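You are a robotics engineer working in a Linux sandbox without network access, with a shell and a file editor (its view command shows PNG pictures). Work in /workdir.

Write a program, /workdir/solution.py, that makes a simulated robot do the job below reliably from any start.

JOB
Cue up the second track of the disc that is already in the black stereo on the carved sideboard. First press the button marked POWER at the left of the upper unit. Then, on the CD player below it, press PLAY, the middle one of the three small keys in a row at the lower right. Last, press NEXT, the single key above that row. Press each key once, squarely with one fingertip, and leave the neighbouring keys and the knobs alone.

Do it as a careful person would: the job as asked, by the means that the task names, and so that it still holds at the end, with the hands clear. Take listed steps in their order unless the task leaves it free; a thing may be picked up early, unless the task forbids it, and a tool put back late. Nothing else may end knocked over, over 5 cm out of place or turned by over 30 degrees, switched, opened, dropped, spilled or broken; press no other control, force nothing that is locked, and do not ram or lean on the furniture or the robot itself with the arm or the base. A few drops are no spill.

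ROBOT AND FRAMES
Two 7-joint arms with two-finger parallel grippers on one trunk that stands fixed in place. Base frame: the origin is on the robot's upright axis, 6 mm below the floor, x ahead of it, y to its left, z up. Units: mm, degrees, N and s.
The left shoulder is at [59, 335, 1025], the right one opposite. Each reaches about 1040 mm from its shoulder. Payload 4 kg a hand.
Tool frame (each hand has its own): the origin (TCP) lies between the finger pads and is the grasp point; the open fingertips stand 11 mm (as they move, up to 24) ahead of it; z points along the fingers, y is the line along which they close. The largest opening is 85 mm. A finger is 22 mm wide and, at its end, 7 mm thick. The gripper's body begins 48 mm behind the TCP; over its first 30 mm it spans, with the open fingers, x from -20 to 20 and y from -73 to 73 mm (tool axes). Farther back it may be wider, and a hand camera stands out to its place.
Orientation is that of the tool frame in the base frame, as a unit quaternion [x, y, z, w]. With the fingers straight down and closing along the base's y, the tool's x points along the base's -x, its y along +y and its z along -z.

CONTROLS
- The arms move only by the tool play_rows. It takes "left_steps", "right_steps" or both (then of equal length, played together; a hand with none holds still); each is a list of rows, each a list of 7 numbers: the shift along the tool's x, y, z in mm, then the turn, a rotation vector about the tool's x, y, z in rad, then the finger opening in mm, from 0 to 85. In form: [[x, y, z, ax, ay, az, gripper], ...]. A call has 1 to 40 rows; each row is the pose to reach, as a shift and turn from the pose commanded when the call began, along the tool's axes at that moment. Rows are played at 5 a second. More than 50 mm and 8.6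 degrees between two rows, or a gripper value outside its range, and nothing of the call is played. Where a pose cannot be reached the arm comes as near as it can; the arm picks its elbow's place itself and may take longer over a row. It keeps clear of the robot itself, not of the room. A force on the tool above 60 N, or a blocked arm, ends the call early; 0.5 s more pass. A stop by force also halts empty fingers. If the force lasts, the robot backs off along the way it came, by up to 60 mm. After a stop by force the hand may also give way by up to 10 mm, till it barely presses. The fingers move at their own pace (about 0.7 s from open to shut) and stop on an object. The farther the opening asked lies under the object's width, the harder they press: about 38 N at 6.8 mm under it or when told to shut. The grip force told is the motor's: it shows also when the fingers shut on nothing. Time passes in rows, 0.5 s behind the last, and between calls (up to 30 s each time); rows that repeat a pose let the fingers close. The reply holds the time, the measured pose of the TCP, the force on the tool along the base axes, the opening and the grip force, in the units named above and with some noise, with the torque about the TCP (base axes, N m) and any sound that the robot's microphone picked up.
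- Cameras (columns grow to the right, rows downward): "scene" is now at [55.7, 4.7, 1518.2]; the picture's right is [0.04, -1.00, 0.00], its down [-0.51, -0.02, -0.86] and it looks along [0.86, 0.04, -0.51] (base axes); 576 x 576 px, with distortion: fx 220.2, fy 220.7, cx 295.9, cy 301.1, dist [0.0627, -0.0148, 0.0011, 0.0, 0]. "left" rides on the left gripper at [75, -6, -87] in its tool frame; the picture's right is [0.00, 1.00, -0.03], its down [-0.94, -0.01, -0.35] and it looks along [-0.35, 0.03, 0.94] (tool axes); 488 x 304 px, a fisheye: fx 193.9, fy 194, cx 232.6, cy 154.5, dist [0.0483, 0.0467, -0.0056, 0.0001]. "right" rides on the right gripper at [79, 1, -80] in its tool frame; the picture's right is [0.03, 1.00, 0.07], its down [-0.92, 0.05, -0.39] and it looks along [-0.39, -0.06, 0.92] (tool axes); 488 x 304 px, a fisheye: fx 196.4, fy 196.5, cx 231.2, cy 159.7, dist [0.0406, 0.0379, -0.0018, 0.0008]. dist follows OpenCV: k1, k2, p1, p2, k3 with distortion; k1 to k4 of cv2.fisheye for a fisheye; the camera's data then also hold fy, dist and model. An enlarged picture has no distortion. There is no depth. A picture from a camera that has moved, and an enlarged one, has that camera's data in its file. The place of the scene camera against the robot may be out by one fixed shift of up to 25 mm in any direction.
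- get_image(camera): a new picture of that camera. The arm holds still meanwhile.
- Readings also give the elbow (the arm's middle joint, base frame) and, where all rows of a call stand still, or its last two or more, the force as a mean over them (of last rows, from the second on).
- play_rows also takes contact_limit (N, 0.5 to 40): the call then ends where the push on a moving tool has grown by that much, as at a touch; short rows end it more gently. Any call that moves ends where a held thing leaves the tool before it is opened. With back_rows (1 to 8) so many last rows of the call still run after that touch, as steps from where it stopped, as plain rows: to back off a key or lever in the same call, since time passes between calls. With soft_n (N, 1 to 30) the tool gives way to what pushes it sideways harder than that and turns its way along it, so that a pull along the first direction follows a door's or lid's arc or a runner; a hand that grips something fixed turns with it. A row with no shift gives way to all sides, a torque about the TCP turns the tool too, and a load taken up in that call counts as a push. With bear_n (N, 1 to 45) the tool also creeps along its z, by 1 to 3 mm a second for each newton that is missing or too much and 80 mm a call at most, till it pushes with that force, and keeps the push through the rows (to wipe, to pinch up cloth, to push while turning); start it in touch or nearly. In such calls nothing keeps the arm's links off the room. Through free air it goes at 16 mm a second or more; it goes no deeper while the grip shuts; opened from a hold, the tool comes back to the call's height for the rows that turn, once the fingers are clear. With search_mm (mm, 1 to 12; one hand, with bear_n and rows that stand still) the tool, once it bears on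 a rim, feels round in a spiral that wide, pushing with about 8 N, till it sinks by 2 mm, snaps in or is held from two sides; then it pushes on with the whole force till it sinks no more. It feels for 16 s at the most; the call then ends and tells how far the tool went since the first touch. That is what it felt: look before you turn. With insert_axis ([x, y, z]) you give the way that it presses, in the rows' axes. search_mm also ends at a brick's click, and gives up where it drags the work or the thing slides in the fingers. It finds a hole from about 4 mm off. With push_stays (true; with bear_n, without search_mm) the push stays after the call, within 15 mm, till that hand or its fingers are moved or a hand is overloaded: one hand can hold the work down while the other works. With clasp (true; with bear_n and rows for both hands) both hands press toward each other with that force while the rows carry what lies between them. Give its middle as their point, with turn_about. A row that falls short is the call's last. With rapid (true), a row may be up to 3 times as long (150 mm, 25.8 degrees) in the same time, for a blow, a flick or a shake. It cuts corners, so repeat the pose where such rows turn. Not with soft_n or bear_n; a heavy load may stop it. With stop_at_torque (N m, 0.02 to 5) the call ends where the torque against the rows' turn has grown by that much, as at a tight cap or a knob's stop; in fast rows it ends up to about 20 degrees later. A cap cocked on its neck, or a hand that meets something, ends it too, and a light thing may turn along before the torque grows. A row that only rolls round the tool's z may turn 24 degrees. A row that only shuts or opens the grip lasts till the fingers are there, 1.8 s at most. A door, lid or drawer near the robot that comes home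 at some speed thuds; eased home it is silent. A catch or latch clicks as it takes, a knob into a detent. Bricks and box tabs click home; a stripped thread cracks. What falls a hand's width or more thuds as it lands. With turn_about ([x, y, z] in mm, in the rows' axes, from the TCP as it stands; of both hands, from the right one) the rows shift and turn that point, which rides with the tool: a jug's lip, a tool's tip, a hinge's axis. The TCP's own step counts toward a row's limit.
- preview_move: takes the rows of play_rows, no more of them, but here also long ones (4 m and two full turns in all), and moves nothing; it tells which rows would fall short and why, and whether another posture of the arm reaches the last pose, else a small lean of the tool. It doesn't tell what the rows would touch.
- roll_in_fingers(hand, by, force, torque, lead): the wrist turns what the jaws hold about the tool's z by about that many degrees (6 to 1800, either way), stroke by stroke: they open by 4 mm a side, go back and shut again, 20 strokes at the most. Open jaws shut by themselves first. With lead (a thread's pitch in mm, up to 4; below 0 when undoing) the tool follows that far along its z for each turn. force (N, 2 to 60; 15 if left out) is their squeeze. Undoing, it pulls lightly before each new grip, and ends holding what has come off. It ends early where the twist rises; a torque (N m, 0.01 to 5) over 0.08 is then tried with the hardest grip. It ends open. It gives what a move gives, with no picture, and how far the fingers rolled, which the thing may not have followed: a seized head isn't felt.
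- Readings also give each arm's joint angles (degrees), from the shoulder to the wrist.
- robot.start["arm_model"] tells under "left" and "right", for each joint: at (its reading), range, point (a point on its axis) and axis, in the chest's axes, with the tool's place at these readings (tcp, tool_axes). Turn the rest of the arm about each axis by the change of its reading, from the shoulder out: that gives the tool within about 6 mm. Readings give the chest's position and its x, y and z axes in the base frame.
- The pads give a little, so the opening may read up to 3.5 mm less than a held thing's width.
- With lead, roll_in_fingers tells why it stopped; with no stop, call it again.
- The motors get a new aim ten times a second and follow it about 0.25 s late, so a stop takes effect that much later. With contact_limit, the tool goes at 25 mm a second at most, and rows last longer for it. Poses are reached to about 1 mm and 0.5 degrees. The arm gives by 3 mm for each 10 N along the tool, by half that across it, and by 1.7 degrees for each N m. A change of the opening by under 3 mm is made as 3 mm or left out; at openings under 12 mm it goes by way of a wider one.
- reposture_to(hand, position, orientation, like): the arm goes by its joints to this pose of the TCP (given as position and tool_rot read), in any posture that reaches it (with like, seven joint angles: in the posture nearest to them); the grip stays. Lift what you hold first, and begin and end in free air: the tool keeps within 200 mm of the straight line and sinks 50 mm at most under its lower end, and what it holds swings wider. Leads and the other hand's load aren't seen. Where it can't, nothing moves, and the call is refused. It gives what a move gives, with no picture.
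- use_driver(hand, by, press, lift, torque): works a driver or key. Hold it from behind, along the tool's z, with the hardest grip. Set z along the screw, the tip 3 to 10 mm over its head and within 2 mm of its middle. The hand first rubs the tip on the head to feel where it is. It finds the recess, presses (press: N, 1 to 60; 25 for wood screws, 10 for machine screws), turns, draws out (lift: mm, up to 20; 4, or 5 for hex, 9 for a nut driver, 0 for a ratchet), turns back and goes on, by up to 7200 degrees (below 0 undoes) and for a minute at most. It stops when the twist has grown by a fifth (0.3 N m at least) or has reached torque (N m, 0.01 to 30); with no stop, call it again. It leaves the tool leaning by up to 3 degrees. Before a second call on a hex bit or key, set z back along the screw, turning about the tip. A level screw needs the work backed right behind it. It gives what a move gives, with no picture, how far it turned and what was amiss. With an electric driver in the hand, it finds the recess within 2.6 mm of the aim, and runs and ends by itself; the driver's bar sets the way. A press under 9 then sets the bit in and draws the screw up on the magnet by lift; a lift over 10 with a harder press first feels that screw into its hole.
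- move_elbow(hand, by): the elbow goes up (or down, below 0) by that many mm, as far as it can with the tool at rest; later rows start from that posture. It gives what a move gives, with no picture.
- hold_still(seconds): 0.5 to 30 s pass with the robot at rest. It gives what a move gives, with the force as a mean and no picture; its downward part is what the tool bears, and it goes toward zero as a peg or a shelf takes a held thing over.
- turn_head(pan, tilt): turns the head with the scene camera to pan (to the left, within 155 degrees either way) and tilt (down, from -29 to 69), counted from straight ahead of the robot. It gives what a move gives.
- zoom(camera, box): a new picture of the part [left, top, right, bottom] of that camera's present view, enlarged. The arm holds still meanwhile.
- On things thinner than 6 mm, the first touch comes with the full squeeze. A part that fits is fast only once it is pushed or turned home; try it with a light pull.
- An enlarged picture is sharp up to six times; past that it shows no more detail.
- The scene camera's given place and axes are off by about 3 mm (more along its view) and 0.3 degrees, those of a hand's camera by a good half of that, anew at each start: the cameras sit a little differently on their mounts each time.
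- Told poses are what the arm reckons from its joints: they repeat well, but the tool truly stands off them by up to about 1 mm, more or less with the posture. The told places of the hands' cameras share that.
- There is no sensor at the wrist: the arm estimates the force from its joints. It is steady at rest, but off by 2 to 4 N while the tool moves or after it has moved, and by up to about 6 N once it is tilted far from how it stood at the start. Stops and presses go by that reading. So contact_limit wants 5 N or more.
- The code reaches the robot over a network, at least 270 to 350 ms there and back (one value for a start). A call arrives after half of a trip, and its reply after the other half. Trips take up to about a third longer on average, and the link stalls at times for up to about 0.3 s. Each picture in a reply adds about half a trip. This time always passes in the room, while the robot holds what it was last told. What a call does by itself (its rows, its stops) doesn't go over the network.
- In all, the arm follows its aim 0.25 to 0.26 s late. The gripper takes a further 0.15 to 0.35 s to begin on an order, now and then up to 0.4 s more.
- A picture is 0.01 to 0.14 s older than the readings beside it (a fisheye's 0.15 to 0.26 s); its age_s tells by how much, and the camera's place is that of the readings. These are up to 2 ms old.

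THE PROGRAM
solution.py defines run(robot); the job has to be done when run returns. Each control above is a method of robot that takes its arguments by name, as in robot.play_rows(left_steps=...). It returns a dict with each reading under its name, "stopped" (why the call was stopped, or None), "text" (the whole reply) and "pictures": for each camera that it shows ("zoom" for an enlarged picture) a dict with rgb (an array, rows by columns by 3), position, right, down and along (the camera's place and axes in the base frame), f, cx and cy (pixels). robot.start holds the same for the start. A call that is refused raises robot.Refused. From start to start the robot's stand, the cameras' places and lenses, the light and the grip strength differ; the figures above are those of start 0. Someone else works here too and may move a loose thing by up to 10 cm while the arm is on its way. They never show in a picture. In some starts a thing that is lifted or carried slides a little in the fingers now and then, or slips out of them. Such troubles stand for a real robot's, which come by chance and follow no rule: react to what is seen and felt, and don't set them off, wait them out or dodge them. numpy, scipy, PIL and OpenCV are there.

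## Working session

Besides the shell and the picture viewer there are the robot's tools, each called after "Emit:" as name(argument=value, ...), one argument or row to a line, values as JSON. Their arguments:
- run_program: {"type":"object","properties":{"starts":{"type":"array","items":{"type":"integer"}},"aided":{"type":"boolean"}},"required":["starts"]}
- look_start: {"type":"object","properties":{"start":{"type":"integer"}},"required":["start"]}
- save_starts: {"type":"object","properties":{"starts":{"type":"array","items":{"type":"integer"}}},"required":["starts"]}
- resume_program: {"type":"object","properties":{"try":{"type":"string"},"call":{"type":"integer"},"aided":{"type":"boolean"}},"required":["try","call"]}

Start 0 reads:
time_s: 0.0
left_position: [337.0, 543.5, 1265.5]
left_tool_rot: [-0.001, 1.0, 0.0, -0.001]
left_ft_force: [0.0, 0.0, 0.0]
left_torque: [0.0, 0.0, 0.0]
left_finger_gap: 85.2
left_gripper_force: 0.0
left_joint angles: [-6.9, 9.8, 42.4, 56.7, -7.3, 116.0, -134.5]
left_elbow: [135.1, 345.9, 1439.2]
right_position: [343.9, -151.8, 1266.5]
right_tool_rot: [0.001, 1.0, 0.001, 0.001]
right_ft_force: [0.0, 0.0, 0.0]
right_torque: [0.0, 0.0, 0.0]
right_finger_gap: 85.2
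right_gripper_force: 0.1
right_joint angles: [30.6, 6.9, -1.6, 58.0, 0.2, 115.0, 147.8]
right_elbow: [106.0, -308.9, 1443.0]
chest position: [0.1, 0.1, 1024.9]
chest axes: [[1.0, -0.0003, 0.0], [0.0003, 1.0, 0.0], [0.0, 0.0, 1.0]]
head pan, tilt: [2.5, 30.4]
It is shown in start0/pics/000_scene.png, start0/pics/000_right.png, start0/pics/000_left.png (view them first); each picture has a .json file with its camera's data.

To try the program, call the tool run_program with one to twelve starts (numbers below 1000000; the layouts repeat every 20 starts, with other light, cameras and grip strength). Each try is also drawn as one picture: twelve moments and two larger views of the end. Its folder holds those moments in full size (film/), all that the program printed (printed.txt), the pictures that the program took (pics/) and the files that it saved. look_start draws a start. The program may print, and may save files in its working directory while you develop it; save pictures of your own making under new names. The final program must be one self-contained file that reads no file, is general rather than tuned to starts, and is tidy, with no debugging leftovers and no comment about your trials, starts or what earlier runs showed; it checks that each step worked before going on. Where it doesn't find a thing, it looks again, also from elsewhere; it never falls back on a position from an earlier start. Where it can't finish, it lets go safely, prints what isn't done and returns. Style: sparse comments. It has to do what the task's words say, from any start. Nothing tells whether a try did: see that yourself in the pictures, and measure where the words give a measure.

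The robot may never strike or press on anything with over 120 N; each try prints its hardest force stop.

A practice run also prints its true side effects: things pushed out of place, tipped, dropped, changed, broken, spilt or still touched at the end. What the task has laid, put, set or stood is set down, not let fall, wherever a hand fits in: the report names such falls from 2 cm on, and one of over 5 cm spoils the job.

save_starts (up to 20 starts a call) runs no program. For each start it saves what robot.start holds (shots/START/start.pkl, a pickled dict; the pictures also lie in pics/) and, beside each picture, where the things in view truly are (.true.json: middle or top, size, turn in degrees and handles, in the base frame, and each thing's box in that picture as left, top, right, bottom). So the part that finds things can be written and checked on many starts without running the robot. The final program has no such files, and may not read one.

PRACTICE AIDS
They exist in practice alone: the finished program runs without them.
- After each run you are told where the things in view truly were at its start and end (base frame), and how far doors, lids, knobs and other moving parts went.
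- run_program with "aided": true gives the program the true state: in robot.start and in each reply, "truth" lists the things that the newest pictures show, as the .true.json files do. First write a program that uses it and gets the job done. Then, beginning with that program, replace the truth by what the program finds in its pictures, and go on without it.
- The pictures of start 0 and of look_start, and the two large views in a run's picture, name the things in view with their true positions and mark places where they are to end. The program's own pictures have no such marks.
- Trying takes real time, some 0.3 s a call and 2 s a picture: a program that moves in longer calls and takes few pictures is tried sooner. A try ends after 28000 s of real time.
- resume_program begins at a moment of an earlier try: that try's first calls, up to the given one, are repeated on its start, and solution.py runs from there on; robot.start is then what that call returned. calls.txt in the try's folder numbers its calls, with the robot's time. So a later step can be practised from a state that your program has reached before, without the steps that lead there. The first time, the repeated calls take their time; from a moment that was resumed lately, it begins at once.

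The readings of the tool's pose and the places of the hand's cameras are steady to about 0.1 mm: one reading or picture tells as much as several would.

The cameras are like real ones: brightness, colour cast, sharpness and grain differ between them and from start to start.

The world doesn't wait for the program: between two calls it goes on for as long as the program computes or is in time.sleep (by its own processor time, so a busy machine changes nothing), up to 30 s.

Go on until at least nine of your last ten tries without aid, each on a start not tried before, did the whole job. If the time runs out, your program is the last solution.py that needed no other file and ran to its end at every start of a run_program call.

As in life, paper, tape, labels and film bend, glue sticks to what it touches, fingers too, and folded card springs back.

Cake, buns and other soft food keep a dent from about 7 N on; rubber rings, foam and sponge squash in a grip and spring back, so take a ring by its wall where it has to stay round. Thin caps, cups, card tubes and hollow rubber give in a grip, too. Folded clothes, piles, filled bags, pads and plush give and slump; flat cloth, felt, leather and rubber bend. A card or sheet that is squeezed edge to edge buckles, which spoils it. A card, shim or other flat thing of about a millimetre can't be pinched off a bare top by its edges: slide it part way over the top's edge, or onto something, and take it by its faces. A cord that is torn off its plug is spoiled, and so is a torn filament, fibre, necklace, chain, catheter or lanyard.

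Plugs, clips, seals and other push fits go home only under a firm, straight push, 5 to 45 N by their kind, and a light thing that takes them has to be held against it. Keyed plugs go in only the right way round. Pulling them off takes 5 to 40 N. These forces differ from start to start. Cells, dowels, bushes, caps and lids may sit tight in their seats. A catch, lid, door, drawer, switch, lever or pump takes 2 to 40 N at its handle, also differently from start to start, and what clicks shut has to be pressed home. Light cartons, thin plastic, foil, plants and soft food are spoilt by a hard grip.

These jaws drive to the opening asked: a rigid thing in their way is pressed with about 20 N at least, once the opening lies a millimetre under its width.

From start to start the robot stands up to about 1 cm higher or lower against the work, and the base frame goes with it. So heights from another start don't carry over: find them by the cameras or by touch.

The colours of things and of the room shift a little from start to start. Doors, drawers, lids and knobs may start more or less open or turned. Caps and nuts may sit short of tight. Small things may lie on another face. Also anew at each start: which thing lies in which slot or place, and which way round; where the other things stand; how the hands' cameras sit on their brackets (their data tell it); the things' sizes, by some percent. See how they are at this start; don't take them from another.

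```bash
cd /workdir; ls -laR . | head -50; cat start0/pics/*.json
```

```text
.:
total 16
drwxr-xr-x  4 agent agent 4096 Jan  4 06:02 .
drwxr-xr-x 22 root  root  4096 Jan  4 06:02 ..
drwxr-xr-x  2 agent agent 4096 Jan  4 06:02 pics
drwxr-xr-x  3 agent agent 4096 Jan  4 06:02 start0

./pics:
total 8
drwxr-xr-x 2 agent agent 4096 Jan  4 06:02 .
drwxr-xr-x 4 agent agent 4096 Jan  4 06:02 ..

./start0:
total 12
drwxr-xr-x 3 agent agent 4096 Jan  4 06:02 .
drwxr-xr-x 4 agent agent 4096 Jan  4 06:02 ..
drwxr-xr-x 2 agent agent 4096 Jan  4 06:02 pics

./start0/pics:
total 920
drwxr-xr-x 2 agent agent   4096 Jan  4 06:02 .
drwxr-xr-x 3 agent agent   4096 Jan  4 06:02 ..
-rw-r--r-- 1 agent agent    273 Jan  1  1970 000_left.json
-rw-r--r-- 1 agent agent 206676 Jan  1  1970 000_left.png
-rw-r--r-- 1 agent agent    275 Jan  1  1970 000_right.json
-rw-r--r-- 1 agent agent 215065 Jan  1  1970 000_right.png
-rw-r--r-- 1 agent agent    268 Jan  1  1970 000_scene.json
-rw-r--r-- 1 agent agent 493414 Jan  1  1970 000_scene.png
{"position": [262.6, 537.8, 1352.0], "right": [-0.0003, 0.9994, 0.0345], "down": [0.9368, -0.0118, 0.3498], "along": [0.3499, 0.0325, -0.9362], "f": 193.9, "cx": 232.6, "cy": 154.5, "fy": 194.0, "dist": [0.0483, 0.0467, -0.0056, 0.0001], "model": "fisheye", "age_s": 0.169}{"position": [265.6, -150.3, 1346.4], "right": [-0.0235, 0.9972, -0.0714], "down": [0.9198, 0.0495, 0.3893], "along": [0.3917, -0.0565, -0.9184], "f": 196.4, "cx": 231.2, "cy": 159.7, "fy": 196.5, "dist": [0.0406, 0.0379, -0.0018, 0.0008], "model": "fisheye", "age_s": 0.198}{"position": [55.7, 4.7, 1518.2], "right": [0.0425, -0.9991, 0.0], "down": [-0.5053, -0.0215, -0.8626], "along": [0.8619, 0.0366, -0.5058], "f": 220.2, "cx": 295.9, "cy": 301.1, "fy": 220.7, "dist": [0.0627, -0.0148, 0.0011, 0.0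, 0], "model": "radial", "age_s": 0.022}
```

View /workdir/start0/pics/000_scene.png

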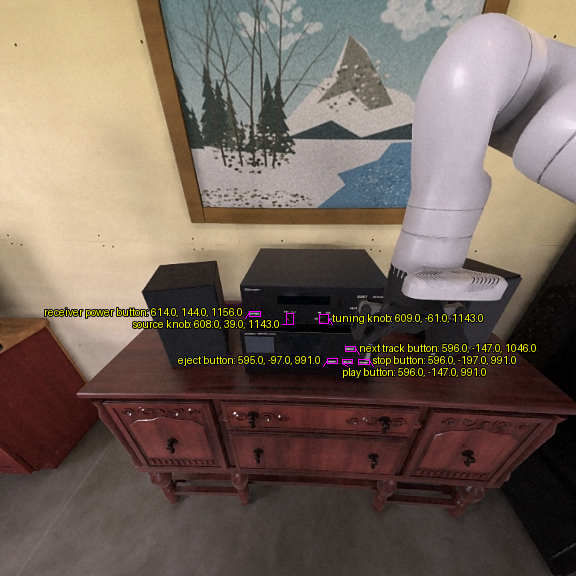

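View /workdir/start0/pics/000_right.png

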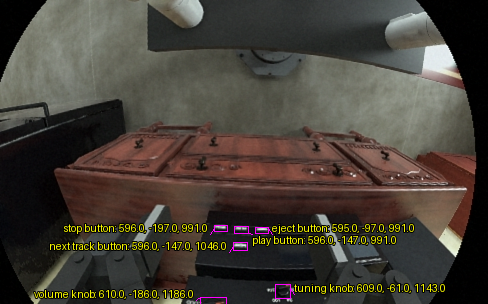

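View /workdir/start0/pics/000_left.png

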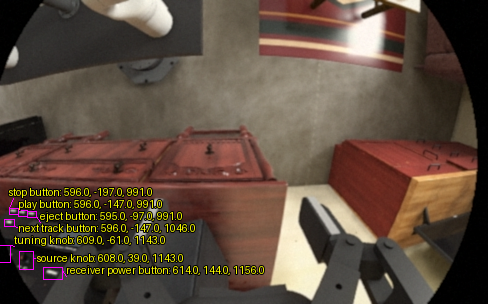

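Emit:
save_starts(
  starts=[0,1,2,3,4,5,6,7,8,9,10,11,12,13,14,15,16,17,18,19],
)

```text
shots/0: start.pkl, pics/000_scene.true.json, pics/000_right.true.json, pics/000_left.true.json
shots/1: start.pkl, pics/000_scene.true.json, pics/000_right.true.json, pics/000_left.true.json
shots/2: start.pkl, pics/000_scene.true.json, pics/000_right.true.json, pics/000_left.true.json
shots/3: start.pkl, pics/000_scene.true.json, pics/000_right.true.json, pics/000_left.true.json
shots/4: start.pkl, pics/000_scene.true.json, pics/000_right.true.json, pics/000_left.true.json
shots/5: start.pkl, pics/000_scene.true.json, pics/000_right.true.json, pics/000_left.true.json
shots/6: start.pkl, pics/000_scene.true.json, pics/000_right.true.json, pics/000_left.true.json
shots/7: start.pkl, pics/000_scene.true.json, pics/000_right.true.json, pics/000_left.true.json
shots/8: start.pkl, pics/000_scene.true.json, pics/000_right.true.json, pics/000_left.true.json
shots/9: start.pkl, pics/000_scene.true.json, pics/000_right.true.json, pics/000_left.true.json
shots/10: start.pkl, pics/000_scene.true.json, pics/000_right.true.json, pics/000_left.true.json
shots/11: start.pkl, pics/000_scene.true.json, pics/000_right.true.json, pics/000_left.true.json
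shots/12: start.pkl, pics/000_scene.true.json, pics/000_right.true.json, pics/000_left.true.json
shots/13: start.pkl, pics/000_scene.true.json, pics/000_right.true.json, pics/000_left.true.json
shots/14: start.pkl, pics/000_scene.true.json, pics/000_right.true.json, pics/000_left.true.json
shots/15: start.pkl, pics/000_scene.true.json, pics/000_right.true.json, pics/000_left.true.json
shots/16: start.pkl, pics/000_scene.true.json, pics/000_right.true.json, pics/000_left.true.json
shots/17: start.pkl, pics/000_scene.true.json, pics/000_right.true.json, pics/000_left.true.json
shots/18: start.pkl, pics/000_scene.true.json, pics/000_right.true.json, pics/000_left.true.json
shots/19: start.pkl, pics/000_scene.true.json, pics/000_right.true.json, pics/000_left.true.json
```

Emit:
look_start(
  start=1,
)

```text
time_s: 0.0
left_position: [347.1, 530.1, 1268.6]
left_tool_rot: [-0.001, 1.0, 0.0, 0.001]
left_ft_force: [0.0, 0.0, 0.0]
left_torque: [0.0, 0.0, 0.0]
left_finger_gap: 85.3
left_gripper_force: 0.1
left_joint angles: [-13.1, 9.3, 29.9, 55.5, -5.2, 116.2, -139.6]
left_elbow: [127.9, 352.0, 1439.9]
right_position: [330.9, -179.2, 1269.3]
right_tool_rot: [0.001, 1.0, 0.0, 0.0]
right_ft_force: [0.0, 0.0, 0.0]
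right_torque: [0.0, 0.0, 0.0]
right_finger_gap: 85.3
right_gripper_force: 0.0
right_joint angles: [27.1, 3.5, -2.0, 61.3, 0.1, 115.2, 150.9]
right_elbow: [85.1, -323.1, 1444.8]
chest position: [-0.1, 0.0, 1024.7]
chest axes: [[1.0, 0.0, 0.0], [0.0, 1.0, 0.0], [0.0, 0.0, 1.0]]
head pan, tilt: [-9.9, 27.4]
pictures: runs/002_start1/pics/000_scene.png, runs/002_start1/pics/000_right.png, runs/002_start1/pics/000_left.png
```

```bash
cd /workdir; ls shots/0 shots/0/pics; cat shots/0/pics/000_scene.true.json; python3 -c "
import pickle
d=pickle.load(open('shots/0/start.pkl','rb'))
for k,v in d.items():
    if k=='pictures':
        for c,p in v.items(): print(c,{a:(b if a!='rgb' else b.shape) for a,b in p.items()})
    else: print(k,repr(v))
"; nproc; python3 -c "import cv2,scipy,numpy;print(cv2.__version__,scipy.__version__,numpy.__version__)"
```

```text
shots/0:
pics
start.pkl

shots/0/pics:
000_left.json
000_left.png
000_left.true.json
000_right.json
000_right.png
000_right.true.json
000_scene.json
000_scene.png
000_scene.true.json
{"time_s": 0.0, "things": [{"name": "receiver power button", "centre": [614.0, 144.0, 1156.0], "handles": [[611.0, 144.0, 1156.0]], "moves": "slides", "axis": [1.0, 0.01, 0.0], "now": -0.0, "shut_open": [0.0, 4.0], "box": [249, 311, 260, 316]}, {"name": "play button", "centre": [596.0, -147.0, 991.0], "handles": [[593.0, -147.0, 991.0]], "moves": "slides", "axis": [1.0, 0.01, 0.0], "now": -0.0, "shut_open": [0.0, 4.0], "box": [342, 359, 352, 363]}, {"name": "next track button", "centre": [596.0, -147.0, 1046.0], "handles": [[593.0, -147.0, 1046.0]], "moves": "slides", "axis": [1.0, 0.01, 0.0], "now": -0.0, "shut_open": [0.0, 4.0], "box": [345, 346, 355, 351]}, {"name": "volume knob", "centre": [610.0, -186.0, 1186.0], "handles": [[603.0, -187.0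, 1186.0]], "moves": "turns", "axis": [1.0, 0.01, 0.0], "pivot": [620.0, -186.0, 1186.0], "now": 0.0, "shut_open": [0.0, 210.0]}, {"name": "tuning knob", "centre": [609.0, -61.0, 1143.0], "handles": [[602.0, -62.0, 1143.0]], "moves": "turns", "axis": [1.0, 0.01, 0.0], "pivot": [619.0, -61.0, 1143.0], "now": 0.0, "shut_open": [0.0, 210.0], "box": [319, 314, 328, 323]}, {"name": "source knob", "centre": [608.0, 39.0, 1143.0], "handles": [[601.0, 38.0, 1143.0]], "moves": "turns", "axis": [1.0, 0.01, 0.0], "pivot": [618.0, 39.0, 1143.0], "now": 0.0, "shut_open": [0.0, 60.0], "box": [286, 313, 293, 324]}, {"name": "stop button", "centre": [596.0, -197.0, 991.0], "handles": [[593.0, -197.0, 991.0]], "moves": "slides", "axis": [1.0, 0.01, 0.0], "now": -0.0, "shut_open": [0.0, 4.0], "box": [358, 359, 369, 364]}, {"name": "eject button", "centre": [595.0, -97.0, 991.0], "handles": [[592.0, -97.0, 991.0]], "moves": "slides", "axis": [1.0, 0.01, 0.0], "now": -0.0, "shut_open": [0.0, 4.0], "box": [327, 358, 337, 363]}]}stopped None
text 'time_s: 0.0\nleft_position: [337.0, 543.5, 1265.5]\nleft_tool_rot: [-0.001, 1.0, 0.0, -0.001]\nleft_ft_force: [0.0, 0.0, 0.0]\nleft_torque: [0.0, 0.0, 0.0]\nleft_finger_gap: 85.2\nleft_gripper_force: 0.0\nleft_joint angles: [-6.9, 9.8, 42.4, 56.7, -7.3, 116.0, -134.5]\nleft_elbow: [135.1, 345.9, 1439.2]\nright_position: [343.9, -151.8, 1266.5]\nright_tool_rot: [0.001, 1.0, 0.001, 0.001]\nright_ft_force: [0.0, 0.0, 0.0]\nright_torque: [0.0, 0.0, 0.0]\nright_finger_gap: 85.2\nright_gripper_force: 0.1\nright_joint angles: [30.6, 6.9, -1.6, 58.0, 0.2, 115.0, 147.8]\nright_elbow: [106.0, -308.9, 1443.0]\nchest position: [0.1, 0.1, 1024.9]\nchest axes: [[1.0, -0.0003, 0.0], [0.0003, 1.0, 0.0], [0.0, 0.0, 1.0]]\nhead pan, tilt: [2.5, 30.4]'
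time_s 0.0
left_position [337.0, 543.5, 1265.5]
left_tool_rot [-0.001, 1.0, 0.0, -0.001]
left_ft_force [0.0, 0.0, 0.0]
left_torque [0.0, 0.0, 0.0]
left_finger_gap 85.2
left_gripper_force 0.0
left_joint angles [-6.9, 9.8, 42.4, 56.7, -7.3, 116.0, -134.5]
left_elbow [135.1, 345.9, 1439.2]
right_position [343.9, -151.8, 1266.5]
right_tool_rot [0.001, 1.0, 0.001, 0.001]
right_ft_force [0.0, 0.0, 0.0]
right_torque [0.0, 0.0, 0.0]
right_finger_gap 85.2
right_gripper_force 0.1
right_joint angles [30.6, 6.9, -1.6, 58.0, 0.2, 115.0, 147.8]
right_elbow [106.0, -308.9, 1443.0]
chest position [0.1, 0.1, 1024.9]
chest axes [[1.0, -0.0003, 0.0], [0.0003, 1.0, 0.0], [0.0, 0.0, 1.0]]
head pan, tilt [2.5, 30.4]
scene {'position': array([  55.7,    4.7, 1518.2]), 'right': array([ 0.0425, -0.9991,  0.    ]), 'down': array([-0.5053, -0.0215, -0.8626]), 'along': array([ 0.8619,  0.0366, -0.5058]), 'f': 220.2, 'cx': 295.9, 'cy': 301.1, 'fy': 220.7, 'dist': array([ 0.0627, -0.0148,  0.0011,  0.    ,  0.    ]), 'model': 'radial', 'age_s': 0.022, 'rgb': (576, 576, 3)}
right {'position': array([ 265.6, -150.3, 1346.4]), 'right': array([-0.0235,  0.9972, -0.0714]), 'down': array([0.9198, 0.0495, 0.3893]), 'along': array([ 0.3917, -0.0565, -0.9184]), 'f': 196.4, 'cx': 231.2, 'cy': 159.7, 'fy': 196.5, 'dist': array([ 0.0406,  0.0379, -0.0018,  0.0008]), 'model': 'fisheye', 'age_s': 0.198, 'rgb': (304, 488, 3)}
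left {'position': array([ 262.6,  537.8, 1352. ]), 'right': array([-3.000e-04,  9.994e-01,  3.450e-02]), 'down': array([ 0.9368, -0.0118,  0.3498]), 'along': array([ 0.3499,  0.0325, -0.9362]), 'f': 193.9, 'cx': 232.6, 'cy': 154.5, 'fy': 194.0, 'dist': array([ 0.0483,  0.0467, -0.0056,  0.0001]), 'model': 'fisheye', 'age_s': 0.169, 'rgb': (304, 488, 3)}
arm_model {'left': {'at': [-6.87, 9.85, 42.42, 56.67, -7.3, 115.96, -134.48], 'range': [[-175.0, 175.0], [-126.0, 126.0], [-175.0, 175.0], [2.0, 145.0], [-175.0, 175.0], [-117.0, 117.0], [-175.0, 175.0]], 'point': [[60.0, 330.0, -128.4], [59.4, 335.3, 0.0], [94.3, 346.0, 207.3], [134.8, 346.1, 413.8], [270.7, 476.1, 503.9], [337.5, 544.1, 550.1], [337.3, 543.8, 382.7]], 'axis': [[0.0, 0.0, -1.0], [-0.1196, 0.9928, 0.0], [0.1698, 0.0205, 0.9853], [-0.7481, 0.6535, 0.1154], [0.6293, 0.6434, 0.4359], [-0.7153, 0.6989, 0.001], [-0.0021, -0.0008, -1.0]], 'slides': [False, False, False, False, False, False, False], 'tcp': [337.0, 543.7, 240.6], 'tool_axes': [[-1.0, -0.0025, 0.0021], [-0.0025, 1.0, -0.0008], [-0.0021, -0.0008, -1.0]]}, 'right': {'at': [30.58, 6.9, -1.65, 57.96, 0.19, 115.02, 147.79], 'range': [[-175.0, 175.0], [-126.0, 126.0], [-175.0, 175.0], [2.0, 145.0], [-175.0, 175.0], [-117.0, 117.0], [-175.0, 175.0]], 'point': [[60.0, -330.0, -128.4], [62.7, -334.6, 0.0], [87.7, -327.3, 208.9], [106.1, -309.0, 417.7], [262.5, -203.3, 506.3], [343.6, -152.1, 551.3], [343.8, -151.7, 383.9]], 'axis': [[0.0, 0.0, 1.0], [-0.5088, 0.8609, 0.0], [-0.1034, -0.0611, -0.9928], [-0.5332, 0.846, 0.0035], [-0.7666, -0.4814, -0.4249], [-0.532, 0.8467, 0.0005], [-0.0015, -0.0016, 1.0]], 'slides': [False, False, False, False, False, False, False], 'tcp': [344.0, -151.5, 241.8], 'tool_axes': [[-1.0, 0.0012, -0.0015], [0.0012, 1.0, 0.0016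], [0.0015, 0.0016, -1.0]]}}
2
4.12.0 1.16.1 2.3.5
```

View /workdir/runs/002_start1/pics/000_scene.png

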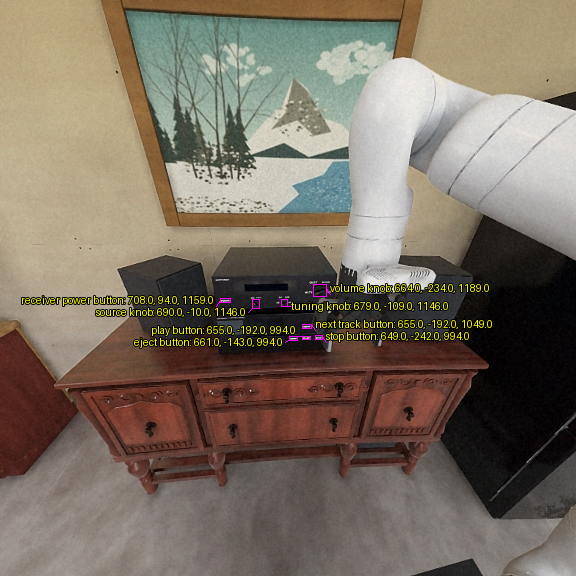

